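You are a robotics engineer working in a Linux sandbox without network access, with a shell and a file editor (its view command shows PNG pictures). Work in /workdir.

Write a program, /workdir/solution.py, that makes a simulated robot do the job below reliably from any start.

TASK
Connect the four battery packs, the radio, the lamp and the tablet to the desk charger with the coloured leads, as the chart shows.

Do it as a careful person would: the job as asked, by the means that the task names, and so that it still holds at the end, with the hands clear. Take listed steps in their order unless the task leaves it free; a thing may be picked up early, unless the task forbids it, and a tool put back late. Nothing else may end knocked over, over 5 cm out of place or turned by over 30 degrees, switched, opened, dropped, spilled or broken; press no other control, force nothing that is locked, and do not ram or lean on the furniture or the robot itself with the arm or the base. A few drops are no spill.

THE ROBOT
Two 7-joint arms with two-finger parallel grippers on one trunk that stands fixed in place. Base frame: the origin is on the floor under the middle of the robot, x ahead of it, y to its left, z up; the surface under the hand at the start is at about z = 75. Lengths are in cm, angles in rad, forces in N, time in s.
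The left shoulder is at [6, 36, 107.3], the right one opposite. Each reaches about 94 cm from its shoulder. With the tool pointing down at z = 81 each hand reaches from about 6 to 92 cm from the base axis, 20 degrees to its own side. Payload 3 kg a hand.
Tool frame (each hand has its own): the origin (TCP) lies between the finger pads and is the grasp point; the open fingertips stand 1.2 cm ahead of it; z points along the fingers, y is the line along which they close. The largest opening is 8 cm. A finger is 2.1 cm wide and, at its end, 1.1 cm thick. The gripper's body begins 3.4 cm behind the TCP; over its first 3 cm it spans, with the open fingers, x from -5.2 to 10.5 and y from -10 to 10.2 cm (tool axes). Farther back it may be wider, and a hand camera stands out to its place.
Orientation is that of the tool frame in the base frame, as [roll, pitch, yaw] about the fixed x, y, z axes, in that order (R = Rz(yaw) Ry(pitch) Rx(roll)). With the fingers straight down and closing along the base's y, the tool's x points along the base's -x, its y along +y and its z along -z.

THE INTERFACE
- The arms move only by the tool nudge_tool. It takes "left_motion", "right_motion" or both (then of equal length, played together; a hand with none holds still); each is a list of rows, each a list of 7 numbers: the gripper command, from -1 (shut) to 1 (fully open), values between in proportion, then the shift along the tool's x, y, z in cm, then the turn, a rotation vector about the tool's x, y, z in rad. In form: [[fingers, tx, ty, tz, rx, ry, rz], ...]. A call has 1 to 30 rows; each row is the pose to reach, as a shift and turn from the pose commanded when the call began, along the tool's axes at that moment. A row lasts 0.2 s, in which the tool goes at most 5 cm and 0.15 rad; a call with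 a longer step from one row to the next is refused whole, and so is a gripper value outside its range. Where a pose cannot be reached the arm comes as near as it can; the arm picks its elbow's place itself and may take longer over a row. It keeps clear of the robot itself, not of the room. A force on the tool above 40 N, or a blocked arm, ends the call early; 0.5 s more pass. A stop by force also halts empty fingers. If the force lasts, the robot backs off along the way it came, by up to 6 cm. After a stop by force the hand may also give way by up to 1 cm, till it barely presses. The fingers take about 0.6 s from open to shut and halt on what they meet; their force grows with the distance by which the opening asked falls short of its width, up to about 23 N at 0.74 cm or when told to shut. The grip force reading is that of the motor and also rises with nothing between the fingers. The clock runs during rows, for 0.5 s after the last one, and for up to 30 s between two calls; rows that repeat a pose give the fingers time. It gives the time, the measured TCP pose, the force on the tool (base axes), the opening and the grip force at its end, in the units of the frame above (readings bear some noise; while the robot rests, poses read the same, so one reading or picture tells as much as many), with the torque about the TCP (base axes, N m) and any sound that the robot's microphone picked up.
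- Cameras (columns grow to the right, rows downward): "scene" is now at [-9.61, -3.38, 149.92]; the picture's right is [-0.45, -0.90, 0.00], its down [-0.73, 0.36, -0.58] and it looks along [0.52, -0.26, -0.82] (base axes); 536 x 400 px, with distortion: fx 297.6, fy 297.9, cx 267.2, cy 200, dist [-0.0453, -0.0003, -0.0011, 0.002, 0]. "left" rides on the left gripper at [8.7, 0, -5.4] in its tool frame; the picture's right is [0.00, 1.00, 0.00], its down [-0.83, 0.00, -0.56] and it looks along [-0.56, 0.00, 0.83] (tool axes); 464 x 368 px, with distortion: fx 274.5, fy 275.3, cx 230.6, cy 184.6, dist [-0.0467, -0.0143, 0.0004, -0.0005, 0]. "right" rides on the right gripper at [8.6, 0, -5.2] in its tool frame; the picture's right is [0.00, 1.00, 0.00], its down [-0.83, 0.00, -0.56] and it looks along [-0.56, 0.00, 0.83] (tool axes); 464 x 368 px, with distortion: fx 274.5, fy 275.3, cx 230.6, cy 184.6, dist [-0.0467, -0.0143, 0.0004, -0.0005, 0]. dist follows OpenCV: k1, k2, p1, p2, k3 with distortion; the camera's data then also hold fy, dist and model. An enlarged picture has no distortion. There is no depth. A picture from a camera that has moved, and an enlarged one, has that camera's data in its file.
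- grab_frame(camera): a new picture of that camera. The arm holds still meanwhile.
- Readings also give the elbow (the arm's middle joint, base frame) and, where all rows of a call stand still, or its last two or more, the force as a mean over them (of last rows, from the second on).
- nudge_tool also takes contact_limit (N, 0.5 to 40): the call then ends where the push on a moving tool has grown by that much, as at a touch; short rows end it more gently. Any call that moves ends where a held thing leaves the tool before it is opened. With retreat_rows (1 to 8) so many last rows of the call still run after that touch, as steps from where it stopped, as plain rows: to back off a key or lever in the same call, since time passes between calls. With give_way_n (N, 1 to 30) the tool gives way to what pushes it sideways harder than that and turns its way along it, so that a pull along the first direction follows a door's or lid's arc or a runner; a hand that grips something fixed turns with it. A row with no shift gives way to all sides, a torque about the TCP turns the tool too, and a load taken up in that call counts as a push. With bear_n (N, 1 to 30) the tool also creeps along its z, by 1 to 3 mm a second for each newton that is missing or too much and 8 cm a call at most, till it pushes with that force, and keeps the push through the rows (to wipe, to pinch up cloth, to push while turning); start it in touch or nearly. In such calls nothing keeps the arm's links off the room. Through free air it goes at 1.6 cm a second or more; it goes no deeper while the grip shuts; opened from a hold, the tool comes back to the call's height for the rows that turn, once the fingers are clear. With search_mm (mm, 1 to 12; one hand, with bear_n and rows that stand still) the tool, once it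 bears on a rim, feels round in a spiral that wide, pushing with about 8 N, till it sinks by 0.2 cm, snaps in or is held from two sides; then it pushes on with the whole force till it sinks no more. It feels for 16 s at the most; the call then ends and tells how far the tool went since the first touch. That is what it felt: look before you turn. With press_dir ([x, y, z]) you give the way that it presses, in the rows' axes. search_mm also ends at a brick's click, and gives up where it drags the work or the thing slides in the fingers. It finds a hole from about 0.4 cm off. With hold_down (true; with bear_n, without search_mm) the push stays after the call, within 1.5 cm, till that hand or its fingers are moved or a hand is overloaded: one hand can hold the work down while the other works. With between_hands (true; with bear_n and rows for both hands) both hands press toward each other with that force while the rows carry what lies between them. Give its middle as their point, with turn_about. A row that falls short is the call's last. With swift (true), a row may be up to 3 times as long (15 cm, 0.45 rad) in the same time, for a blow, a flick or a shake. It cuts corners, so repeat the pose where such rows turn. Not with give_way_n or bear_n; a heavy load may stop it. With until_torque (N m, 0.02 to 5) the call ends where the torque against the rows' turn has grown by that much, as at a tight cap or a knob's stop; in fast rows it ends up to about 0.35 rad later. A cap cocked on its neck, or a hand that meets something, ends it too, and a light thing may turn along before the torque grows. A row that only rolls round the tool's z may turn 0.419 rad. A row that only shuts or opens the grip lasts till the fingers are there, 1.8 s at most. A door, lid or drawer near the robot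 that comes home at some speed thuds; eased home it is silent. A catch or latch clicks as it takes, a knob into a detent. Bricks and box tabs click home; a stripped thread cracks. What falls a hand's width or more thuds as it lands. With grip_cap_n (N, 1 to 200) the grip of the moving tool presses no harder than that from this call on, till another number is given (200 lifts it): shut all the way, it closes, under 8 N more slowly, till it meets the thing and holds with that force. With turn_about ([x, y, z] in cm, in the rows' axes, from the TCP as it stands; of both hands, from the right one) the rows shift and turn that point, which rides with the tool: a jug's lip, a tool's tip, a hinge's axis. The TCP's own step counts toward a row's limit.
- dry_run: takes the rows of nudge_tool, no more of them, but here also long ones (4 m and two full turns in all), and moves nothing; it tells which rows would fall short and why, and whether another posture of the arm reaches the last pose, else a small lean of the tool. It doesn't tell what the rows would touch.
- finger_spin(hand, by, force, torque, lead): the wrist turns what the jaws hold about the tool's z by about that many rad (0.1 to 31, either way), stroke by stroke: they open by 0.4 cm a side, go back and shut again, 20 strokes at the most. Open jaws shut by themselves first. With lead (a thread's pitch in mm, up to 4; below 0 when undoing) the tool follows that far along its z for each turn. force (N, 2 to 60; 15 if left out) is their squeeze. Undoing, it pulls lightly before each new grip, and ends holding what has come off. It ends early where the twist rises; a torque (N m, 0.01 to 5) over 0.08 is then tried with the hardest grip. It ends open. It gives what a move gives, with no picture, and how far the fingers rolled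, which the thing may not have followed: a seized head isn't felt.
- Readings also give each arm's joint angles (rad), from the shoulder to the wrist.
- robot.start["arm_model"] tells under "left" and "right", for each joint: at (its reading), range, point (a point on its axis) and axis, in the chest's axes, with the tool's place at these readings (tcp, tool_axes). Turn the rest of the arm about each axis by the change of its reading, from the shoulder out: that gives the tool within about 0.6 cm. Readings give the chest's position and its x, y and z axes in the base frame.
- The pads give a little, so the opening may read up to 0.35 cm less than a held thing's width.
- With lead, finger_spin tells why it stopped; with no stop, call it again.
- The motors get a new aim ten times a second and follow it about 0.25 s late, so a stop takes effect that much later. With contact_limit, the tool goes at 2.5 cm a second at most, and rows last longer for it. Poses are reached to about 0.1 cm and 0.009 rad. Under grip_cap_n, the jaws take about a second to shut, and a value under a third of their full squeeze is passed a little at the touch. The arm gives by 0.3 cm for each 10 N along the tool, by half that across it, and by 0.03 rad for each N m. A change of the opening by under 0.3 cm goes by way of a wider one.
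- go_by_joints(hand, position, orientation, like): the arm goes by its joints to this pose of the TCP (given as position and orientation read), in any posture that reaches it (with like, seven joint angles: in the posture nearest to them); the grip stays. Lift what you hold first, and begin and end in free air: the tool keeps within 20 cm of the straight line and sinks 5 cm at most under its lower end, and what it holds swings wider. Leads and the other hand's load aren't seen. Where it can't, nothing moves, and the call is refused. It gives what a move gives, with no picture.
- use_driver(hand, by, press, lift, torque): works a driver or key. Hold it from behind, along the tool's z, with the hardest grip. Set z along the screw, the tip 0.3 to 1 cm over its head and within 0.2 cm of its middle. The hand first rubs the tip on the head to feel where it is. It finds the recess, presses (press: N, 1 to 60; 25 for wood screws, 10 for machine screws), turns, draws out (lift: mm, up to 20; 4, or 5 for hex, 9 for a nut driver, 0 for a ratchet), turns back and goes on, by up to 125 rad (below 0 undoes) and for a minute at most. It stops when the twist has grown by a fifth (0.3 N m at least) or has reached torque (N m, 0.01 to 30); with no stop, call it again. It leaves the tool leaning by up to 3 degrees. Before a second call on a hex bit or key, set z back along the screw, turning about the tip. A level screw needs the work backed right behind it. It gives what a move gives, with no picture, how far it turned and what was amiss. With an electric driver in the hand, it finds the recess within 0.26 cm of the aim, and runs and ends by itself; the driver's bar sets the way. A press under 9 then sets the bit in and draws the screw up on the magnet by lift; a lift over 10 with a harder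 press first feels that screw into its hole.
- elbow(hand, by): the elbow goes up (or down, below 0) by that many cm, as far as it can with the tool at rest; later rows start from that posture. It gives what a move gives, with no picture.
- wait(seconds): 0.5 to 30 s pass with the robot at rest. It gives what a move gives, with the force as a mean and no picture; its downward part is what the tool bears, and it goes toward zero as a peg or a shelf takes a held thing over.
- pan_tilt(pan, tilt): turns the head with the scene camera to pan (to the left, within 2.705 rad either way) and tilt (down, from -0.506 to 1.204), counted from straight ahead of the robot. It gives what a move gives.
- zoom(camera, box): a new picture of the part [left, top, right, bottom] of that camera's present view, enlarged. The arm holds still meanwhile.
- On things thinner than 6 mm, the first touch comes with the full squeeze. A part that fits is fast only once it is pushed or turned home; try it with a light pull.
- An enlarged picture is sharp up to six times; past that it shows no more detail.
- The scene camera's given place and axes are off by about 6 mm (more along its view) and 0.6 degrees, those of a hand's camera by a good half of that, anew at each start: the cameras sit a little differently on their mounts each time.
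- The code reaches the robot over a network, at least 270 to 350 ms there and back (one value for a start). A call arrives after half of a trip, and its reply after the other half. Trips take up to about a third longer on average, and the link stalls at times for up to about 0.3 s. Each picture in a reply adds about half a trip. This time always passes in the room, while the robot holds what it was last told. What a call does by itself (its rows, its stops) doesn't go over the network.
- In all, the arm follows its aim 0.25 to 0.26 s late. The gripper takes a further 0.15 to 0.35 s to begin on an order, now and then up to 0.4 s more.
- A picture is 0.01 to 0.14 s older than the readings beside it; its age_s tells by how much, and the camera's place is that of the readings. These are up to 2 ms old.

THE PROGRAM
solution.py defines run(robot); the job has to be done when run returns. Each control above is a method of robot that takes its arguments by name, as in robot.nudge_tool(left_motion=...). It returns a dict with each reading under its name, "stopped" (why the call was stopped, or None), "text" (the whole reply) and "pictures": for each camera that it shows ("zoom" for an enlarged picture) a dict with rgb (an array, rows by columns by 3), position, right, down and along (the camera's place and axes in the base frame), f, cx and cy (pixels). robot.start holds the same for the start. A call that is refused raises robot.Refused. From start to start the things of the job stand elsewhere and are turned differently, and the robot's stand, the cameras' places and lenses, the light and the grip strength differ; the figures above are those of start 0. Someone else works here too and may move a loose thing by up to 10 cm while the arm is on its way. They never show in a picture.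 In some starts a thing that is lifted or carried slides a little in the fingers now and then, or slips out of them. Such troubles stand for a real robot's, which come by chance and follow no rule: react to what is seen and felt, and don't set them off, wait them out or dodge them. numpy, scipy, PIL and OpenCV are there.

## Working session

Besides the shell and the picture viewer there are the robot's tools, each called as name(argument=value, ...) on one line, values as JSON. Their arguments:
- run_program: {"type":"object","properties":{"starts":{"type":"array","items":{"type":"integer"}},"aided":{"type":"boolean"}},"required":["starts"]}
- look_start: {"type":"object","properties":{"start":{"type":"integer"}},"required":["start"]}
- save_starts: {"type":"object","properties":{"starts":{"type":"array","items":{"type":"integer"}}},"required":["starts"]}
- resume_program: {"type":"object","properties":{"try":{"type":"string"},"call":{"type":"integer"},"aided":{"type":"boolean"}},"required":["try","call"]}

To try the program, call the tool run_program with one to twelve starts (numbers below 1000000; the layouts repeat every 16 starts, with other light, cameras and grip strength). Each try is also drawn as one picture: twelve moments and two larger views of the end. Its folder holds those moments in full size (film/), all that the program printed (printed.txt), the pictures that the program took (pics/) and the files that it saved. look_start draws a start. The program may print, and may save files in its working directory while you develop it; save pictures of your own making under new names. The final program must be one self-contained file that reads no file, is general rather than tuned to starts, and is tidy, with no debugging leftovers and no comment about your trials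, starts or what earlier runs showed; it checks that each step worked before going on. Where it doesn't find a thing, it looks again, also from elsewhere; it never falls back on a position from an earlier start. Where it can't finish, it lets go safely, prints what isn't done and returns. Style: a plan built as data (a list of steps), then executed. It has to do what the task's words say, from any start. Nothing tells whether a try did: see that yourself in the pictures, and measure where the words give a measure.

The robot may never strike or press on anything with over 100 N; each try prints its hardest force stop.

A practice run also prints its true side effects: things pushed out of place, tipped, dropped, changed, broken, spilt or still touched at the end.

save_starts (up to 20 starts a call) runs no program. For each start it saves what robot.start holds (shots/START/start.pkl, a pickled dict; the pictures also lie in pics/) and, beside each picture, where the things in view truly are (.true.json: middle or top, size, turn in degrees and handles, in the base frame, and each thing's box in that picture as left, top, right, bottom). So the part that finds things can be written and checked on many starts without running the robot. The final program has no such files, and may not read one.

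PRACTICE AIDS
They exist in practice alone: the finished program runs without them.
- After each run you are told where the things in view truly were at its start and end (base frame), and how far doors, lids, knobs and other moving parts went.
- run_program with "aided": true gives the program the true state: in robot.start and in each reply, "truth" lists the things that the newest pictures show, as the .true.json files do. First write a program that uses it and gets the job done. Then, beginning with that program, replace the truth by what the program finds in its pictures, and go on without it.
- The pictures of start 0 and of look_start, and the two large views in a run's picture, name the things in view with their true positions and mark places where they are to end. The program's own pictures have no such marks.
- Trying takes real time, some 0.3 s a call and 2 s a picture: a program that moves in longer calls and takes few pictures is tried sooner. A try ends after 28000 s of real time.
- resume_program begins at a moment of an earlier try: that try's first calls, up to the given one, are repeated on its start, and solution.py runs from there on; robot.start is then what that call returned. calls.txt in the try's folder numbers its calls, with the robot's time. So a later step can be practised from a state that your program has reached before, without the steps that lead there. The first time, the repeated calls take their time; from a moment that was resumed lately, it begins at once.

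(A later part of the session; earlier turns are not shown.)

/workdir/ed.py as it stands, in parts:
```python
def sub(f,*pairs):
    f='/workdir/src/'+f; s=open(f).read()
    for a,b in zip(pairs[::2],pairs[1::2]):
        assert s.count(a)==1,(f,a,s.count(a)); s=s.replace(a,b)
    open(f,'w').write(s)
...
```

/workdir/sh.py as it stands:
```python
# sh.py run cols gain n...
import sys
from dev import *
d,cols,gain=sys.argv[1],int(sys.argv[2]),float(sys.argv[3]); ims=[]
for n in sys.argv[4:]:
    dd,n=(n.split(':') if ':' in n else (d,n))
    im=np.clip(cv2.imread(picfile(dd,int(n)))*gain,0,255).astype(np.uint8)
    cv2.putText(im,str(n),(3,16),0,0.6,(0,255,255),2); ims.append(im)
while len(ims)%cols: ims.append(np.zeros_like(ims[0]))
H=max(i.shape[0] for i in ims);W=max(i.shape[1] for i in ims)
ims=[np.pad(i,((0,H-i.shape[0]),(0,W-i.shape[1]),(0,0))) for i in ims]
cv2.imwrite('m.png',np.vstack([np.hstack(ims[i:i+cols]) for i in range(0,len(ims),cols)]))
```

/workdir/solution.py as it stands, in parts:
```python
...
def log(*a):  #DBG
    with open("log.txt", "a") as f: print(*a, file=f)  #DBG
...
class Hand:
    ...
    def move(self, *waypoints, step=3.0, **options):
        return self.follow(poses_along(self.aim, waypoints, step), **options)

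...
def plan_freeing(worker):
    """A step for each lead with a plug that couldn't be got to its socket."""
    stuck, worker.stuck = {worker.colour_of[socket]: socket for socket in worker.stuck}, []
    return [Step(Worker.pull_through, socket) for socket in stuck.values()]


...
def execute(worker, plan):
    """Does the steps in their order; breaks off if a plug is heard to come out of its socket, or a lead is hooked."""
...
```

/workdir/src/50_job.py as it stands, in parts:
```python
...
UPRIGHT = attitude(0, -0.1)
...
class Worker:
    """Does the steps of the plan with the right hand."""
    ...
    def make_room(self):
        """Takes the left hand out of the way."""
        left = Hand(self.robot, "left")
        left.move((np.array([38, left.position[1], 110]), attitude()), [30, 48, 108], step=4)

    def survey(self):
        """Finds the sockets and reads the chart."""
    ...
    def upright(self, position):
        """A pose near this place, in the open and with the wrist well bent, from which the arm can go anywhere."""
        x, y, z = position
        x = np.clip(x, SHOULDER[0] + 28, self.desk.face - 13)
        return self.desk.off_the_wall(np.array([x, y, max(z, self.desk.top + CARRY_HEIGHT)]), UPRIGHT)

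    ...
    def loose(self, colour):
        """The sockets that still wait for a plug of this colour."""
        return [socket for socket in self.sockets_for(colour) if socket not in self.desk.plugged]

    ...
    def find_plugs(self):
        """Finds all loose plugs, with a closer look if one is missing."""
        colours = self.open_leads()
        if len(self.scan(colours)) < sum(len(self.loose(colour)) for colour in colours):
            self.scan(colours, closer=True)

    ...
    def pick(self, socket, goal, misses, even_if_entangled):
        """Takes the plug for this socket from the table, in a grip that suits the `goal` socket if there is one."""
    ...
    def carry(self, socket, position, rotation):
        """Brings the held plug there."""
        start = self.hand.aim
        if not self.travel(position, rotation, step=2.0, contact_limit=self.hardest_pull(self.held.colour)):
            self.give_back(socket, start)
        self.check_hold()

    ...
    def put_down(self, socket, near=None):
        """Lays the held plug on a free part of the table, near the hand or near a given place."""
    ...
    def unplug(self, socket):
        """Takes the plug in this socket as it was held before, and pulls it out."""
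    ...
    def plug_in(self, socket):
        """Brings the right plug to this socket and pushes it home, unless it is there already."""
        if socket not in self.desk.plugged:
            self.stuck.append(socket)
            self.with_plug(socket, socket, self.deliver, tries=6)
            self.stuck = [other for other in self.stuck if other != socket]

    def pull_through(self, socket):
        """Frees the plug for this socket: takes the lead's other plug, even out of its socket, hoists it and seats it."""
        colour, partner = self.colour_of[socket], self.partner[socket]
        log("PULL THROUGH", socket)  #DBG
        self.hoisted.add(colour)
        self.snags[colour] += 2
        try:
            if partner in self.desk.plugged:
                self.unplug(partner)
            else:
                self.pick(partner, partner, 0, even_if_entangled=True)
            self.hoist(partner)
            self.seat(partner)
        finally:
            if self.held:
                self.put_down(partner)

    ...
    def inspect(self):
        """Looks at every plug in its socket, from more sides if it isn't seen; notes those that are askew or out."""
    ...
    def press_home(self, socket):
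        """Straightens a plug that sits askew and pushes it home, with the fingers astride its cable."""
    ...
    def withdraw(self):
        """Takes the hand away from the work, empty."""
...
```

```bash
cd /workdir && sed -n 186,222p runs/046_start9/log.txt | cut -c1-230; echo ...; sed -n 355,440p runs/046_start9/log.txt | cut -c1-230
```

```text
    257s let_go [59.14 -1.28 79.76] [-0.   -0.    0.49] err [-0.01 -0.02  0.09] F [0.2, -0.1, 0.1] w 1.37 0.0 q [1.6, 1.1, -1.0, 2.0, 1.4, 0.4, -0.2]  
    258s let_go [58.17 -1.37 81.72] [-0.   -0.    0.49] err [ 0.06 -0.1   0.11] F [-0.3, 0.0, -0.2] w 1.37 0.0 q [1.7, 1.1, -1.0, 2.0, 1.4, 0.4, -0.2]  
STEP deliver port C green misses 0
    260s look_down [58.14 -1.32 83.03] [-0.   -0.    0.49] err [ 0.03 -0.05  0.03] F [0.4, -0.8, -0.6] w 1.37 0.2 q [1.7, 1.0, -1.0, 2.0, 1.3, 0.4, -0.1]  
    263s reach [48.52 -1.35 83.04] [ 0.01  0.   -0.1 ] err [ 0.04 -0.08  0.04] F [0.3, 0.0, 0.1] w 7.95 0.1 q [1.7, 0.8, -1.1, 2.1, 1.0, 1.0, 0.0]  
    266s reach [ 56.6  -12.89  91.91] [ 0.01  0.01 -0.25] err [ 0.05 -0.05  0.19] F [1.3, 0.4, 0.3] w 7.95 0.0 q [1.4, 0.8, -1.2, 1.9, 0.8, 1.3, -0.1]  
    PIC 25 look
      cand 1.4 [green small [ 55.9  -12.95  75.53] ypr [0.05 0.02 0.11] m0.85, green flat [ 55.92 -12.96  75.45] ypr [0.05 0.   0.  ] m0.96]
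      cand 0.8 [green small [ 53.07 -13.39  75.5 ] ypr [-2.87  0.   -0.04] m0.70, green flat [ 53.11 -13.47  75.45] ypr [-2.83 -0.    0.04] m0.72]
  found {'port C': green flat [ 55.92 -12.96  75.45] ypr [0.05 0.   0.  ] m0.96}
    grasp green flat [ 55.92 -12.96  75.45] ypr [0.05 0.   0.  ] m0.96 ([0.0, 0.35, 0.0, 1.85, 0.0, 0.55, 0.0], 0.65)
    swing 1 0.99 [ 54.07 -13.04  81.09]
    269s reach [ 56.6  -12.88  91.9 ] [ 0.01  0.01 -0.25] err [ 0.05 -0.04  0.18] F [-0.9, 0.0, -0.3] w 2.16 0.0 q [1.4, 0.8, -1.2, 1.9, 0.8, 1.3, -0.1]  
    270s reach [ 56.53 -12.89  91.71] [-0.    0.01 -0.25] err [-0.02 -0.05 -0.01] F [-0.9, -0.1, 0.3] w 2.16 0.1 q [1.5, 0.8, -1.2, 1.9, 0.8, 1.3, -0.1]  
    272s reach [ 54.18 -12.92  81.16] [0.05 0.   0.35] err [0.11 0.12 0.07] F [0.0, 0.0, 0.2] w 2.16 0.0 q [1.6, 0.8, -1.0, 2.3, 1.5, 0.4, -0.6]  
    PIC 26 look
    second look green flat [ 55.92 -12.94  75.42] ypr [ 0.05  0.04 -0.01] m0.94 green flat [ 55.91 -12.94  75.41] ypr [0.05 0.06 0.  ] m0.94
    grasp green flat [ 55.92 -12.94  75.42] ypr [ 0.05  0.04 -0.01] m0.94 ([0.0, 0.35, 0.0, 1.85, 0.0, 0.55, 0.0], 0.66)
    275s close_on [ 54.01 -13.01  78.16] [0.05 0.   0.35] err [-0.06  0.02  0.07] F [-0.5, 0.7, 0.2] w 2.16 0.1 q [1.6, 0.9, -0.9, 2.3, 1.6, 0.4, -0.6]  
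    278s settle [ 54.17 -13.04  76.71] [0.05 0.   0.35] err [ 0.1  -0.01 -0.13] F [-0.1, -0.4, -0.4] w 2.16 0.0 q [1.6, 0.9, -0.9, 2.2, 1.6, 0.4, -0.7]  
    280s settle [ 54.08 -13.    76.62] [0.05 0.   0.35] err [0.01 0.03 0.03] F [-0.5, 0.1, -0.6] w 2.16 0.1 q [1.6, 0.9, -0.9, 2.2, 1.7, 0.4, -0.7]  
    touch off [0.01 0.03 0.03]
    282s clasp [ 54.08 -13.    76.62] [0.05 0.   0.35] err [0.01 0.03 0.03] F [-0.4, 0.0, -0.1] w 1.53 7.7 q [1.6, 0.9, -0.9, 2.2, 1.7, 0.4, -0.7]  
    284s clasp [ 54.08 -13.    76.62] [0.05 0.   0.35] err [0.01 0.03 0.03] F [0.4, 0.1, -0.6] w 1.49 31.6 q [1.6, 0.9, -0.9, 2.2, 1.7, 0.4, -0.7]  
    286s pick [ 54.08 -13.01  78.44] [0.05 0.   0.35] err [0.01 0.02 0.05] F [0.0, 0.4, -1.5] w 1.49 31.8 q [1.6, 0.9, -0.9, 2.3, 1.6, 0.4, -0.6]  
    grasp green small [ 58.89 -43.28  75.47] ypr [0.29 0.   0.  ] m0.00 ([0.0, 0.55, 0.0, 2.05, 0.0, 1.2, 0.0], 1.26)
    292s reach [ 48.46 -13.1   83.07] [-0.  -0.  -0.1] err [-0.02 -0.07  0.07] F [0.0, 0.2, 0.1] w 1.49 32.0 q [1.7, 0.8, -1.2, 2.3, 1.0, 0.9, -0.2]  
    298s reach [ 48.57 -24.64  83.03] [-0.  -0.  -0.1] err [ 0.09 13.26  0.03] F [0.2, 1.8, -0.5] w 1.49 32.1 q [1.6, 0.7, -1.2, 2.4, 1.0, 0.9, -0.4] stopped in row 10 (right hand): the force on the tool changed by as much as was 
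CAUGHT
    306s reach [ 53.9  -12.92  78.4 ] [ 0.05 -0.    0.35] err [-0.17  0.11  0.01] F [-0.1, -0.7, -0.1] w 1.49 31.8 q [1.6, 0.9, -0.9, 2.3, 1.6, 0.4, -0.6]  
    308s lower [ 53.93 -12.89  76.63] [ 0.05 -0.    0.35] err [-0.14  0.14  0.05] F [-0.6, -0.2, 0.6] w 1.49 31.9 q [1.5, 0.9, -0.9, 2.2, 1.7, 0.4, -0.7] stopped in row 8 (right hand): the force on the tool changed by as much as w
    310s let_go [ 53.93 -12.89  76.63] [ 0.05 -0.    0.35] err [0. 0. 0.] F [0.0, -0.5, 0.3] w 2.33 0.1 q [1.5, 0.9, -0.9, 2.2, 1.7, 0.4, -0.7]  
    312s let_go [ 53.93 -12.86  78.85] [ 0.05 -0.    0.35] err [0.   0.03 0.02] F [0.2, 0.0, -0.1] w 2.33 0.0 q [1.6, 0.9, -0.9, 2.3, 1.6, 0.4, -0.6]  
TROUBLE the lead or the hand caught on something
    314s look_down [ 53.97 -12.84  82.93] [0.05 0.   0.35] err [ 0.04  0.05 -0.07] F [0.1, 0.2, 0.2] w 2.33 0.0 q [1.7, 0.8, -1.0, 2.3, 1.4, 0.4, -0.5]  
    321s reach [ 48.62 -13.12  82.88] [-0.01  0.01 -0.1 ] err [ 0.14 -0.23 -0.12] F [6.3, -5.4, -2.3] w 4.21 0.0 q [1.7, 0.7, -1.1, 2.3, 1.0, 0.9, -0.2]  
    324s reach [ 49.8  -13.25  97.65] [-0.    0.   -0.25] err [-0.05 -0.11 -0.07] F [0.1, -1.0, -0.1] w 4.39 0.1 q [1.8, 0.6, -1.5, 2.2, 0.7, 1.3, -0.0]  ['heard: pop, pop']
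...
    swing 0 0.92 [ 39.18 -20.48  83.  ]
    466s reach [ 39.07 -20.47  83.05] [ 0.   0.  -0.1] err [-0.11  0.01  0.05] F [-0.9, 0.3, 0.4] w 1.47 32.0 q [2.1, 1.0, -1.4, 2.7, 1.3, 1.1, -0.4]  
    475s reach [ 48.39 -37.9   83.04] [ 0.    0.01 -0.1 ] err [-0.09  0.    0.04] F [0.3, 0.5, -0.6] w 1.47 31.9 q [1.4, 1.0, -1.4, 2.5, 1.2, 1.1, -0.9]  
    PIC 37 look
    held green flat [ 49.45 -37.91  80.98] ypr [-0.    0.44 -0.01] m0.00 -> green flat [ 49.49 -37.91  81.03] ypr [ 0.    0.51 -0.  ] m0.97 by [ 0.02 -0.    0.06]
    patch 0.56 lean 0
    478s reach [ 54.72 -37.85  80.87] [0.   0.   0.42] err [0.03 0.04 0.06] F [0.8, 0.6, -0.3] w 1.47 31.6 q [1.4, 1.0, -1.2, 2.5, 2.0, 0.7, -1.3]  
    480s push_in [ 57.65 -37.84  79.94] [0.   0.   0.42] err [-0.04  0.05  0.13] F [0.1, -0.1, -0.3] w 1.47 31.8 q [1.3, 1.1, -1.2, 2.4, 2.0, 0.8, -1.2]  
    482s settle [ 57.65 -37.83  79.84] [-0.    0.    0.42] err [-0.04  0.06  0.03] F [-1.1, -0.2, -0.1] w 1.47 32.1 q [1.3, 1.1, -1.2, 2.4, 2.0, 0.8, -1.2]  
    486s push_in [ 59.44 -37.92  79.81] [-0.    0.    0.41] err [-1.   -0.03  0.  ] F [-1.9, 0.4, -0.8] w 1.47 32.4 q [1.3, 1.1, -1.2, 2.3, 1.9, 0.8, -1.2] stopped in row 17 (right hand): the force on the tool changed by as much a
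    pushed ['snap'] [-0.11 -0.03 -0.06]
DONE port C
    488s let_go [ 59.44 -37.92  79.81] [-0.    0.01  0.41] err [0. 0. 0.] F [1.0, -0.1, 0.0] w 1.85 0.1 q [1.3, 1.1, -1.2, 2.3, 1.9, 0.8, -1.2]  
    490s let_go [ 58.55 -37.85  81.77] [-0.    0.    0.41] err [-0.02  0.06 -0.06] F [0.0, 0.3, 0.6] w 1.85 0.1 q [1.3, 1.1, -1.2, 2.4, 1.9, 0.7, -1.2]  
    491s look_down [ 58.6  -37.88  82.97] [-0.    0.01  0.41] err [ 0.03  0.03 -0.03] F [-0.5, -0.5, -0.5] w 1.85 0.0 q [1.3, 1.0, -1.2, 2.4, 1.8, 0.7, -1.2]  
    499s reach [ 48.43 -37.87  82.88] [-0.01  0.   -0.1 ] err [-0.05  0.04 -0.12] F [0.4, -0.1, 0.0] w 4.37 0.0 q [1.4, 1.0, -1.4, 2.5, 1.2, 1.1, -0.8]  
    502s reach [ 49.61 -25.28 101.64] [-0.01  0.   -0.25] err [-0.14  0.01 -0.08] F [-0.5, 0.8, -1.0] w 4.49 0.1 q [1.8, 0.9, -1.8, 2.2, 0.8, 1.6, -0.4]  
    PIC 38 look
=========== set up
    506s reach [46.92 -6.7  97.49] [-0.01  0.   -0.25] err [-0.13  0.11 -0.23] F [0.6, 0.1, -0.9] w 4.53 0.0 q [1.9, 1.0, -1.6, 2.1, 1.0, 1.6, -0.1]  
    PIC 39 look
      cand 0.78 [green small [ 44.08 -25.33  75.38] ypr [ 2.68 -0.11 -0.01] m0.36]
      cand 0.72 [green small [ 42.62 -26.46  75.39] ypr [-2.93 -0.05 -0.03] m0.39]
      cand 0.71 [green small [ 47.85 -27.73  75.38] ypr [-0.68  0.02 -0.08] m0.33]
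    510s reach [ 47.1  -33.73  97.4 ] [-0.    0.   -0.25] err [ 0.05 -0.01 -0.32] F [-0.1, 0.7, -1.0] w 4.48 0.0 q [1.7, 0.9, -1.8, 2.4, 0.8, 1.4, -0.6]  
    PIC 40 look
      cand 1.38 [green small [ 59.91 -37.77  75.49] ypr [-0.36 -0.01 -0.06] m0.72]
      cand 0.97 [green small [ 59.94 -37.34  75.48] ypr [0.22 0.02 0.08] m0.68]
      cand 0.96 [green small [ 59.87 -37.88  75.5 ] ypr [-0.39 -0.01 -0.07] m0.71]
      cand 0.86 [green small [ 53.64 -36.45  75.43] ypr [-0.75 -0.04  0.17] m0.47]
    515s reach [ 46.84 -60.6   97.63] [-0.    0.   -0.25] err [-0.21  0.03 -0.09] F [-0.1, -0.7, -0.3] w 4.53 0.1 q [1.0, 0.8, -1.6, 2.2, 0.7, 1.3, -1.0]  
    PIC 41 look
  found {'tablet': green small [ 59.91 -37.77  75.49] ypr [-0.36 -0.01 -0.06] m0.72}
ORDER ('green',) 0.0 {}
PARK []
    517s reach [ 46.84 -60.59  97.63] [-0.    0.   -0.25] err [-0.21  0.04 -0.09] F [0.4, 1.3, -0.3] w 4.53 0.0 q [1.0, 0.8, -1.6, 2.2, 0.7, 1.3, -1.0]  
    PIC 42 look
    522s reach [ 46.84 -33.72  97.62] [-0.    0.   -0.25] err [-0.21  0.   -0.1 ] F [0.8, -1.3, 0.0] w 4.53 0.1 q [1.7, 0.9, -1.8, 2.4, 0.8, 1.4, -0.6]  
    PIC 43 look
      cand 1.38 [green small [ 59.89 -37.9   75.5 ] ypr [-0.4  -0.   -0.06] m0.71]
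      cand 1.01 [green small [ 59.86 -37.94  75.5 ] ypr [-0.42 -0.01 -0.07] m0.71]
      cand 0.96 [green small [ 59.94 -37.34  75.48] ypr [0.22 0.02 0.07] m0.70]
      cand 0.85 [green small [ 52.93 -36.35  75.4 ] ypr [-0.98 -0.02  0.07] m0.45]
    526s reach [46.98 -6.76 97.64] [-0.01  0.   -0.25] err [-0.07  0.05 -0.08] F [-0.6, -0.6, 0.1] w 4.54 0.0 q [1.9, 1.0, -1.6, 2.1, 1.0, 1.6, -0.1]  
    PIC 44 look
      cand 0.77 [green small [ 44.14 -25.34  75.38] ypr [ 2.67 -0.11 -0.01] m0.37]
      cand 0.73 [green small [ 42.8  -26.3   75.39] ypr [-3.01 -0.   -0.02] m0.38]
      cand 0.71 [green small [ 47.18 -26.36  75.4 ] ypr [-0.24 -0.02 -0.01] m0.31]
      cand 0.7 [green small [ 47.94 -28.2   75.38] ypr [-0.84  0.03 -0.13] m0.34]
  found {'tablet': green small [ 59.86 -37.94  75.5 ] ypr [-0.42 -0.01 -0.07] m0.71}
ORDER ('green',) 0.0 {}
PLAN ['tablet']
    530s reach [61.74 -1.35 91.5 ] [-0.    0.   -0.25] err [-0.03 -0.04 -0.14] F [-0.1, 0.5, 0.5] w 4.54 0.1 q [1.4, 1.1, -1.3, 1.5, 1.1, 1.6, 0.0]  
    PIC 45 look
CHECK blue round [61.41 -0.31 78.64] ypr [ 0.53 -0.   -0.01] m0.60 iou 0.68 [-0.06  1.   -0.01]
    533s reach [63.13 -1.35 94.67] [-0.01  0.    0.11] err [-0.14 -0.04  0.03] F [-0.2, -0.1, -0.1] w 4.56 0.1 q [1.6, 1.2, -1.4, 1.7, 1.2, 1.3, -0.1]  
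    PIC 46 look
CHECK blue round [62.92 -1.26 78.65] ypr [ 0.01  0.   -0.  ] m0.00 iou 0.00 [1.45 0.05 0.  ]
    536s reach [60.21  1.56 99.76] [-0.01  0.01  0.01] err [-0.06 -0.13  0.12] F [-0.1, 0.8, -0.6] w 4.56 0.1 q [1.6, 1.1, -1.5, 1.6, 1.1, 1.5, 0.0]  
    PIC 47 look
CHECK blue round [62.92 -1.36 78.65] ypr [0.05 0.   0.  ] m0.00 iou 0.00 [ 1.45 -0.04  0.  ]
OUT pack 1
    540s reach [ 61.65 -22.42  91.57] [-0.01 -0.   -0.24] err [-0.13 -0.03 -0.08] F [-0.4, 0.4, 0.4] w 4.56 0.1 q [1.3, 1.1, -1.4, 1.8, 1.0, 1.5, -0.4]  
    PIC 48 look
CHECK blue round [ 62.93 -22.38  78.66] ypr [-0.  0. -0.] m0.00 iou 0.00 [1.45 0.01 0.  ]
    543s reach [ 63.14 -22.43  94.54] [-0.   0.   0.1] err [-0.14 -0.04 -0.11] F [-0.8, 0.8, -0.6] w 4.58 0.2 q [1.5, 1.1, -1.5, 2.0, 1.2, 1.2, -0.5]  
    PIC 49 look
CHECK blue round [ 62.93 -22.34  78.66] ypr [ 0.01  0.   -0.  ] m0.00 iou 0.00 [1.45 0.05 0.  ]
    545s reach [ 60.23 -19.38  99.59] [-0.    0.    0.01] err [-0.05  0.01 -0.06] F [-0.1, 0.2, 0.3] w 4.59 0.1 q [1.6, 1.0, -1.6, 2.0, 1.1, 1.4, -0.4]  
    PIC 50 look
CHECK blue round [ 62.93 -22.44  78.66] ypr [0.05 0.   0.  ] m0.00 iou 0.00 [ 1.45 -0.05  0.  ]
OUT port 2
    549s reach [ 61.81 -37.89  91.62] [-0.   -0.   -0.24] err [-0.03  0.01 -0.02] F [0.1, -0.5, 0.0] w 4.59 0.1 q [1.1, 1.1, -1.4, 1.9, 1.0, 1.5, -0.7]  
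    PIC 51 look
CHECK green flat [ 60.57 -38.1   78.64] ypr [-0.26  0.01  0.01] m0.77 iou 0.77 [-0.92 -0.2  -0.  ]
    552s reach [ 63.32 -37.86  94.6 ] [-0.01 -0.    0.1 ] err [-0.02  0.04 -0.04] F [-0.1, -0.4, -0.4] w 4.62 0.0 q [1.3, 1.0, -1.5, 2.1, 1.2, 1.2, -0.7]  
    PIC 52 look
CHECK green flat [ 60.54 -38.09  78.64] ypr [-0.25  0.01  0.01] m0.76 iou 0.76 [-0.95 -0.19 -0.  ]
    555s reach [ 60.21 -34.92  99.55] [-0.   -0.    0.01] err [-0.13 -0.02 -0.09] F [0.4, 0.1, 0.0] w 4.6 0.1 q [1.4, 1.0, -1.6, 2.1, 1.0, 1.3, -0.7]  
    PIC 53 look
CHECK green flat [ 60.48 -38.28  78.64] ypr [-0.46  0.01  0.01] m0.79 iou 0.79 [-1.01 -0.38 -0.  ]
OUT port C
    559s reach [ 47.   -60.5   97.72] [-0.   -0.   -0.24] err [-0.05  0.13 -0.  ] F [-0.4, -0.3, -0.1] w 4.61 0.1 q [1.0, 0.9, -1.6, 2.2, 0.8, 1.3, -1.1]  
    PIC 54 look
      cand 1.28 [blue round [ 60.08 -44.82  75.59] ypr [ 0.72 -0.04  0.05] m0.81]
      cand 1.21 [blue round [ 55.85 -49.13  75.59] ypr [-0.59  0.01 -0.03] m0.69]
```

```bash
cd /workdir && awk 'NR>222 && NR<800' runs/046_start9/log.txt | grep -oE "^ +[0-9]+s [a-z_]+ .* w [0-9.]+" | awk '{print $1,$2,$NF}' | tr '\n' ';' | cut -c1-3500; echo; python sh.py 046_start9 3 1.3 27 38 45 54 60 70
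```

```text
329s reach 1.58;331s close_on 1.58;333s settle 1.58;335s look_down 1.58;338s reach 7.74;340s reach 7.76;343s reach 3.97;344s reach 3.97;348s reach 3.97;351s close_on 3.26;352s settle 3.26;354s look_down 3.26;358s reach 8.0;361s reach 8.0;366s reach 1.61;368s close_on 1.62;370s settle 1.58;374s clasp 0.24;376s clasp 0.24;384s drag 0.23;385s drag 0.23;388s let_go 1.03;389s let_go 1.03;391s look_down 1.03;398s reach 3.69;400s reach 3.69;401s reach 3.69;405s reach 3.69;412s reach 3.69;415s reach 3.71;421s reach 3.71;428s reach 3.71;434s reach 3.71;441s reach 3.73;445s reach 2.86;448s close_on 2.98;451s settle 2.98;453s settle 2.98;456s close_on 1.85;458s clasp 1.54;460s clasp 1.47;462s pick 1.47;466s reach 1.47;475s reach 1.47;478s reach 1.47;480s push_in 1.47;482s settle 1.47;486s push_in 1.47;488s let_go 1.85;490s let_go 1.85;491s look_down 1.85;499s reach 4.37;502s reach 4.49;506s reach 4.53;510s reach 4.48;515s reach 4.53;517s reach 4.53;522s reach 4.53;526s reach 4.54;530s reach 4.54;533s reach 4.56;536s reach 4.56;540s reach 4.56;543s reach 4.58;545s reach 4.59;549s reach 4.59;552s reach 4.62;555s reach 4.6;559s reach 4.61;564s reach 4.63;569s reach 4.63;572s reach 4.63;577s reach 4.66;581s reach 4.66;586s reach 4.63;593s reach 4.63;597s reach 4.63;602s reach 4.63;607s reach 4.66;610s reach 4.66;615s reach 4.7;618s reach 4.7;619s reach 4.7;620s reach 4.69;624s reach 4.68;627s reach 4.68;631s reach 4.7;636s reach 4.7;640s reach 4.7;647s reach 4.7;651s reach 4.74;656s reach 4.74;661s reach 4.74;671s reach 4.71;678s reach 4.71;680s reach 4.71;683s reach 4.72;687s reach 4.72;692s reach 4.74;698s reach 5.68;701s reach 5.69;705s reach 5.68;709s reach 5.68;713s reach 5.68;717s reach 5.71;724s reach 5.73;727s reach 5.73;731s reach 5.77;735s reach 5.77;740s reach 5.74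;743s reach 5.74;746s reach 5.77;749s reach 5.77;752s reach 5.77;757s reach 5.77;760s reach 5.78;
```

View /workdir/m.png

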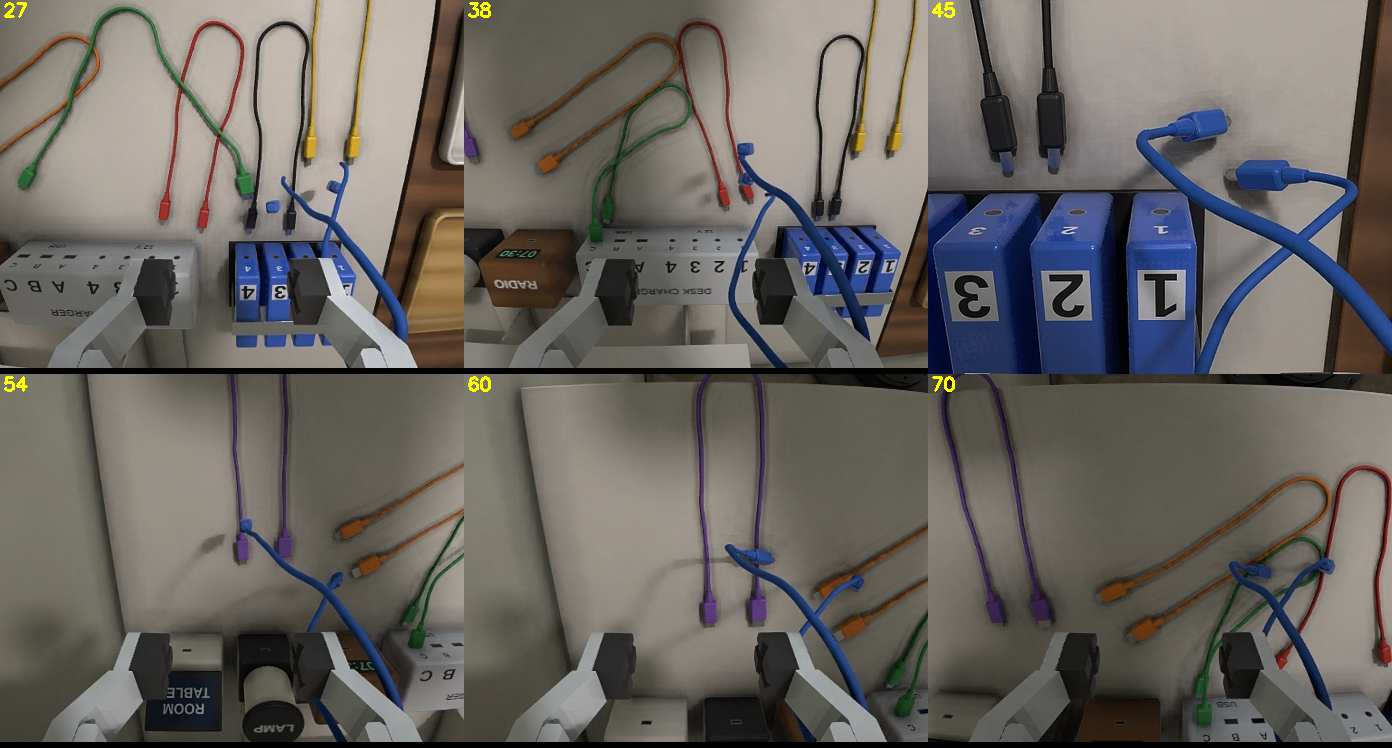

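```bash
cd /workdir; ls runs/*/log.txt | wc -l; for f in runs/0[2-4]*/log.txt; do n=$(grep -B1 -E "PIC [0-9]+ look" $f | grep -E " reach " | grep -oE " w [0-9.]+" | awk '$2>3.3 && $2<7.4' | wc -l); p=$(grep -c "pop" $f); if [ $n -gt 3 ] || [ $p -gt 0 ]; then echo "$f narrow=$n pops=$p"; fi; done; cat src/06_hand.py
```

```text
231
runs/021_start1/log.txt narrow=0 pops=1
runs/021_start5/log.txt narrow=0 pops=1
runs/023_start17/log.txt narrow=2 pops=3
runs/023_start19/log.txt narrow=0 pops=1
runs/023_start20/log.txt narrow=3 pops=4
runs/023_start24/log.txt narrow=0 pops=2
runs/023_start31/log.txt narrow=2 pops=1
runs/025_start128/log.txt narrow=0 pops=1
runs/025_start139/log.txt narrow=0 pops=1
runs/028_start168/log.txt narrow=0 pops=1
runs/031_start189/log.txt narrow=1 pops=1
runs/031_start193/log.txt narrow=2 pops=1
runs/032_start205/log.txt narrow=4 pops=0
runs/032_start208/log.txt narrow=1 pops=1
runs/032_start220/log.txt narrow=0 pops=1
runs/034_start257/log.txt narrow=1 pops=1
runs/038_start319/log.txt narrow=1 pops=2
runs/039_start13/log.txt narrow=1 pops=1
runs/039_start2/log.txt narrow=0 pops=1
runs/039_start3/log.txt narrow=0 pops=1
runs/041_start5/log.txt narrow=0 pops=1
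runs/045_start3/log.txt narrow=1 pops=1
runs/045_start5/log.txt narrow=7 pops=2
runs/046_start21/log.txt narrow=1 pops=1
runs/046_start9/log.txt narrow=70 pops=1
# ---------------------------------------------------------------- hand

SLIDING_GRIP, GENTLE_GRIP, FULL_GRIP = 3, 7, 200


class Hand:
    """One arm, moved by poses in the base frame."""

    def __init__(self, robot, side):
        self.robot, self.side, self.arm = robot, side, Arm(robot.start, side)
        self.mount = np.zeros(6)
        self.take(robot.start)
        self.aim = self.position, self.rotation
        self.opening = self.width if self.width > 2 else 0.0
        self.sounds, self.heard_pop = [], False

    def take(self, reply):
        self.reply = reply
        self.position = np.array(reply[self.side + "_position"], float)
        self.rotation = Rotation.from_euler("xyz", reply[self.side + "_orientation"]).as_matrix()
        self.width = reply[self.side + "_grip_width"]
        self.force = np.array(reply[self.side + "_contact_force"], float)
        self.joints = np.array(reply[self.side + "_joint angles"], float)

    def order(self, control, **arguments):
        try:
            self.take(control(**arguments))
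        except self.robot.Refused as refusal:
            raise Awkward(str(refusal)) from refusal
        self.sounds += re.findall(r"\w+", " ".join(re.findall(r"heard: (.*)", self.reply["text"])))
        self.heard_pop |= "pop" in self.sounds

    def play(self, poses, **options):
        """One call through the given poses; true if it ran to its end."""
        start, axes = self.aim
        rows = [[min(1.0, self.opening / 4 - 1), *map(float, axes.T @ (position - start)),
                 *map(float, Rotation.from_matrix(axes.T @ rotation).as_rotvec())] for position, rotation in poses]
        self.order(self.robot.nudge_tool, **{self.side + "_motion": rows}, **options)
        self.aim = poses[-1]
        log_move(self, options)  #DBG
        astray = np.linalg.norm(self.position - self.aim[0]) > 0.6 or angle_between(self.rotation, self.aim[1]) > 0.05
        if self.reply["stopped"] or astray or "search_mm" in options:
            self.aim = self.position, self.rotation
        return not (self.reply["stopped"] or astray)

    def follow(self, poses, opening=None, rest=1, **options):
        """Goes through the poses and stays at the last one for `rest` rows; true if it got there."""
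        if opening is not None:
            self.opening = float(opening)
        poses = poses + poses[-1:] * rest
        self.sounds = []
        return all(self.play(poses[first:first + 30], **options) for first in range(0, len(poses), 30))

    def move(self, *waypoints, step=3.0, **options):
        return self.follow(poses_along(self.aim, waypoints, step), **options)

    def reach(self, clear, *waypoints, step=3.0, then=(), **options):
        """Moves to `clear` and on through the waypoints; at `clear` it swings the elbow if they, or `then`, call for it."""
        first = poses_along(self.aim, [clear], step)
        poses = poses_along(first[-1], waypoints, step)
        posture = self.arm.track(self.joints[None], first)[-1, 0]
        swing, slack = self.arm.best_swing(posture, poses + poses_along(poses[-1], then, 3.0))
        if len(swing) or slack < 1: log("    swing", len(swing), round(float(slack), 2), poses[-1][0])  #DBG
        if slack < 0.2:
            raise Awkward("the arm can't get there clear of the wall and of itself")
        if len(swing):
            if not self.follow(first, **options):
                return False
            for posture in swing:
                self.go_by_joints(self.aim, posture)
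            first = []
        return self.follow(first + poses, **options)

    def go_by_joints(self, pose, posture):
        self.order(self.robot.go_by_joints, hand=self.side, position=pose[0].tolist(), like=posture.tolist(),
                   orientation=Rotation.from_matrix(pose[1]).as_euler("xyz").tolist())
        log_move(self, {})  #DBG
        self.aim = (self.position, self.rotation) if self.reply["stopped"] else pose

    def shift(self, by, **options):
        return self.move(self.aim[0] + np.asarray(by, float), **options)

    def settle(self, goal=None, **options):
        """Makes up for the little that the hand is off the pose it was sent to, while going on to `goal` if given."""
        (position, rotation), self.aim = self.aim, (self.position, self.rotation)
        return self.move((position if goal is None else goal, rotation), rest=2, **options)

    def grip(self, opening):
        self.move(self.aim[0], opening=opening, rest=4)

    def clasp(self):
        """Shuts the fingers slowly, so that they don't knock away what they meet, then with their full force."""
        for force in (GENTLE_GRIP, FULL_GRIP):
            self.move(self.aim[0], opening=0, rest=4, grip_cap_n=force)

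    def fingers(self):
        """The corners of both pads and both fingers' shanks, in the base frame."""
        inner = self.width / 2
        pad = grid([-1.1, 1.1], [inner, inner + 1.45], [-1.3, 1.25]).reshape(-1, 3)
        shank = np.r_[grid([-1.1, 1.1], [inner + 0.5, inner + 1.5], 0).reshape(-1, 3),
                      grid([-1.3, 1.3], [inner + 0.5, inner + 4.2], -3.5).reshape(-1, 3)]
        return [self.position + (part * (1, side, 1)) @ self.rotation.T for part in (pad, shank) for side in (1, -1)]

    def picture(self, target=None, span=None):
        """A picture from the hand's camera: all of it, or enlarged to `span` cm around a target."""
        if target is None:
            picture = self.robot.grab_frame(camera=self.side)["pictures"][self.side]
        else:
            lens = self.robot.start["pictures"][self.side]
            size = np.array(lens["rgb"].shape[1::-1], float)
            seen = ((target - self.position) @ self.rotation - CAMERA_IN_TOOL) @ CAMERA_AXES_IN_TOOL
            half = size / 2 * np.clip(span * lens["f"] / seen[2] / size[0], 1 / 6, 1)
            middle = np.clip(seen[:2] / seen[2] * lens["f"] + (lens["cx"], lens["cy"]), half, size - half)
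            box = [int(edge) for edge in (*(middle - half), *(middle + half))]
            picture = self.robot.zoom(camera=self.side, box=box)["pictures"]["zoom"]
        view = View(picture, self.mount, self.fingers())  #DBG
        log_picture(view)  #DBG
        return view  #DBG
        return View(picture, self.mount, self.fingers())
```

```bash
cd /workdir && sed -n 1,175p src/50_job.py
```

```text
# ---------------------------------------------------------------- the work

# where the sockets are looked at from: place along the row from the packs' middle, yaw, pitch, roll
STATIONS = ((0, 0, -0.1, 0), (-2, 0.5, 0.4, -0.25), (1, -0.2, 0.35, 0), (-10, -0.6, 0.1, 0.2), (-20, 0, 0.45, 0),
            (-23, 0.7, 0.1, -0.2), (-30, -0.7, 0.1, 0.25), (-42, -0.3, 0.35, 0.1), (-38, 0.3, 0.3, 0.2),
            (-50, -0.1, 0.4, 0.15), (-52, -0.6, 0.1, 0), (-54, -0.3, 0.2, 0.25))
MORE_STATIONS = ((-54, -0.2, 0.45, 0.25), (-46, 0, 0.2, 0.1), (-36, -0.2, 0.45, 0), (-26, 0.2, 0.3, 0),
                 (-16, -0.2, 0.3, 0), (-4, 0, 0.45, 0), (1, 0.2, 0.3, -0.1))
OVERVIEWS = ((42, -15, 112), (50, 0, 114), (36, 0, 110), (55, -15, 116))
HOVER, CARRY_HEIGHT, FREEING_LIFT, HOISTING_LIFT, TOW_PULL, SNAG_FORCE = 4.5, 8.0, 17.0, 48.0, 14.0, 2.2
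UPRIGHT = attitude(0, -0.1)


class Blocked(Trouble):
    """The plug can't be taken up where it lies."""


class Askew(Trouble):
    """The plug stands on its side."""


class Snagged(Trouble):
    """The lead or the hand caught on something."""


class Hooked(Trouble):
    """The lead seems to run through another one's loop."""


class Lost(Trouble):
    """The plug isn't in any picture."""


def within_reach(position, rotation):
    """The pose, drawn toward the shoulder if the arm would be stretched, or away from it if the arm would be cramped."""
    toward = (SHOULDER - position) * (1, 1, 0)
    shift = 1.2 * max(0, 2.5 - spare_reach(position, rotation)) - max(0, 13 - spare_fold(position, rotation))
    return position + toward / np.linalg.norm(toward) * shift, rotation


class Worker:
    """Does the steps of the plan with the right hand."""

    def __init__(self, robot):
        self.robot, self.hand = robot, Hand(robot, "right")
        self.desk = self.tint = self.held = None
        self.colour_of, self.partner, self.order = {}, {}, ()
        self.holds, self.snags, self.stuck = {}, dict.fromkeys(COLOURS, 0), []
        self.askew, self.pressed, self.hoisted = {}, [], set()

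    # ---- getting to know the desk

    def make_room(self):
        """Takes the left hand out of the way."""
        left = Hand(self.robot, "left")
        left.move((np.array([38, left.position[1], 110]), attitude()), [30, 48, 108], step=4)

    def survey(self):
        """Finds the sockets and reads the chart."""
        for place in OVERVIEWS:
            self.hand.move((place, attitude()))
            packs = find_packs(self.hand.picture())
            if packs is not None and self.find_sockets(packs):
                return self.read_chart()
        raise Trouble("the sockets weren't found")

    def find_sockets(self, packs):
        hand, views = self.hand, []
        face, middle, height = packs + SOCKET_HEIGHT * UP
        hand.arm.wall = middle - WALL_BESIDE_PACKS
        hand.reach(hand.aim, (np.array([face - 14, middle - 4, height + 20]), attitude(0, 0.2)))
        for stations in (STATIONS, MORE_STATIONS):
            for along, *angles in stations:
                target = np.array([face, middle + along, height])
                pose = within_reach(*pose_to_see(target - 1.4 * UP, 19, attitude(*angles)))
                with contextlib.suppress(Awkward):
                    hand.reach(hand.aim, pose, then=[(pose[0] + 4 * LEFT, UPRIGHT)])
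                    views.append(hand.picture(target, 22))
            for band, scatter in ((2.0, 1.5), (1.0, 0.4), (1.0, 0.25)):
                sightings = [s for view in views
                             for s in spot_sockets(view, face, (middle - 66, middle + 10), (height - band, height + band))]
                groups = group_sightings(sightings, scatter) if sightings else []
                if len(groups) < 6:
                    break
                hand.mount, places = calibrate(groups, hand.mount)
                face, _, height = np.median(places, 0)
                for view in views:
                    view.set_mount(hand.mount)
            else:
                sockets = name_sockets(groups, places)
                if sockets:
                    self.desk = Desk(sockets)
                    hand.arm.wall = self.desk.wall
                    log("DESK", hand.mount, self.desk.face, self.desk.top, places.T); keep("desk", (hand.mount, sockets))  #DBG
                    return True
        hand.shift(15 * UP)
        return False

    def read_chart(self):
        for back, aside, pitch in ((30, 0, 0.5), (28, 6, 0.45), (32, -6, 0.55), (34, -12, 0.5), (34, 12, 0.5), (24, 0, 0.35)):
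            middle = self.desk.sockets["port A"] + (18, aside - 1, 15)
            self.travel(middle + (-back, 0, 22), attitude(0, pitch), opening=8)
            chart = read_chart(self.hand.picture(middle, 54), middle)
            log("CHART", chart)  #DBG
            if chart:
                for colour, (port, device) in chart.items():
                    self.colour_of.update({port: colour, device: colour})
                    self.partner.update({port: device, device: port})
                    self.desk.expect_loop(colour, (port, device))
                return
        raise Trouble("the chart couldn't be read")

    # ---- moving and looking

    def upright(self, position):
        """A pose near this place, in the open and with the wrist well bent, from which the arm can go anywhere."""
        x, y, z = position
        x = np.clip(x, SHOULDER[0] + 28, self.desk.face - 13)
        return self.desk.off_the_wall(np.array([x, y, max(z, self.desk.top + CARRY_HEIGHT)]), UPRIGHT)

    def travel(self, position, rotation, step=3.0, then=(), **options):
        """Up, across and down again, clear of the devices and the wall; true if the hand got there."""
        hand = self.hand
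        rise = self.desk.top + CARRY_HEIGHT - hand.aim[0][2]
        if rise > 1 and options.get("opening", 0) > hand.opening:
            hand.shift(rise * UP, step=1.0, rest=0)
        if angle_between(hand.aim[1], UPRIGHT) > 0.3 or hand.arm.slack(hand.joints) < 0.3:
            try:
                if not self.cross(self.upright(hand.aim[0]), step=step, **options):
                    return False
            except Awkward:
                self.unwind()
        then = [*then, self.upright(position)]
        with contextlib.suppress(Awkward):
            return self.cross((position, rotation), step=step, then=then, **options)
        return self.detour(then[-1], step=step, **options) and self.cross((position, rotation), step=step, then=then, **options)

    def detour(self, goal, **options):
        """Goes to an upright pose; if the elbow can't swing round for that, the hand first rises to where it can."""
        with contextlib.suppress(Awkward):
            return self.cross(goal, **options)
        log("DETOUR")  #DBG
        low = self.upright(self.hand.aim[0])
        return self.hand.reach((low[0] + 10 * UP, UPRIGHT), low, goal, **options)

    def cross(self, goal, step, **options):
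        hand, desk = self.hand, self.desk
        for z in desk.top + CARRY_HEIGHT + np.arange(0, 19, 3):
            ends = [(np.array([*at[:2], max(at[2], z)]), turned) for at, turned in (hand.aim, goal)]
            across = [desk.off_the_wall(*pose) for pose in ends[:1] + poses_along(ends[0], ends[1:], step - 0.5)]
            if desk.room(*map(np.array, zip(*across)), np.full(len(across), hand.width)).min() > 0.8:
                break
        return hand.reach(*across, goal, step=step, **options)

    def unwind(self):
        """Leaves a posture that leads nowhere: first out to where the arm has room, then up, then by the joints."""
        hand, desk = self.hand, self.desk
        log("UNWIND")  #DBG
        (x, y, z), rotation = hand.aim
        out = desk.off_the_wall(np.array([desk.face - 13, y, max(z, desk.top + CARRY_HEIGHT)]), rotation)[0]
        way = [np.array([x, y, max(z, desk.top + 4)]), out, np.r_[out[:2], desk.top + 16]]
        for _ in range(10):  # with a joint at its end, the arm gains only a little in each call
            if hand.move(*way, step=1.5) or hand.reply["stopped"]:
                break
            way = way[-1:]
        if hand.reply["stopped"] or hand.position[2] < desk.top + 11:
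            raise Awkward("the hand can't rise")
        pose = desk.off_the_wall(np.array([desk.face - 15, y, desk.top + 18]), UPRIGHT, 5.0)
        hand.go_by_joints(pose, hand.arm.easy_posture(pose, hand.joints))

    def look(self, target=None, span=None, ignored=None):
        """A picture with its colours sorted, but not within the `ignored` hulls: the devices and their plugs."""
        view, desk = self.hand.picture(target, span), self.desk
        view.hidden += desk.shapes() + [plug.corners(0.2) for plug in desk.plugged.values()] if ignored is None else ignored
        table = desk.table[::5, ::5]
```

```bash
cd /workdir && python - <<'E'
from ed import sub
sub('50_job.py', '''            if partner in self.desk.plugged:
                self.unplug(partner)
''', '''            if partner in self.askew:
                self.press_home(partner)
            if partner in self.desk.plugged:
                self.unplug(partner)
''')
E
cat > xp11.py <<'E'
LIMIT = 700
def run(robot):
    w = Worker(robot); w.make_room(); w.survey(); desk = w.desk
    w.leads_before = lambda colour: []
    w.open_leads = lambda: [c for c in ("green",) if w.loose(c)]
    try:
        w.find_plugs(); w.order = ("green",)
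        w.plug_in("port C")
        w.pick("tablet", None, 0, True)
        w.carry("tablet", *w.upright(w.hand.aim[0]))
        p = desk.sockets["port C"]
        w.hand.move((np.array([desk.face - 13, p[1] + 30, desk.top + 8]), UPRIGHT))
        w.hand.move(np.array([desk.face - 13, p[1] + 50, desk.top + 5]), step=1.0, contact_limit=2.5)
        w.hand.move(np.array([desk.face - 15, p[1] + 10, desk.top + 8]))
        w.put_down("tablet", p + (-18, -12, 0))
        log("=========== set up")
        w.inspect()
        w.stuck = ["tablet"]
        execute(w, plan_freeing(w))
        w.inspect()
        print("kink", list(desk.plugged), w.askew, w.hoisted, w.pressed)
    except Trouble as t:
        print("trouble", t)
    w.withdraw()
E
python build.py xp11.py && python -c "import ast;ast.parse(open('solution.py').read())"
```

```text
2195 lines
```

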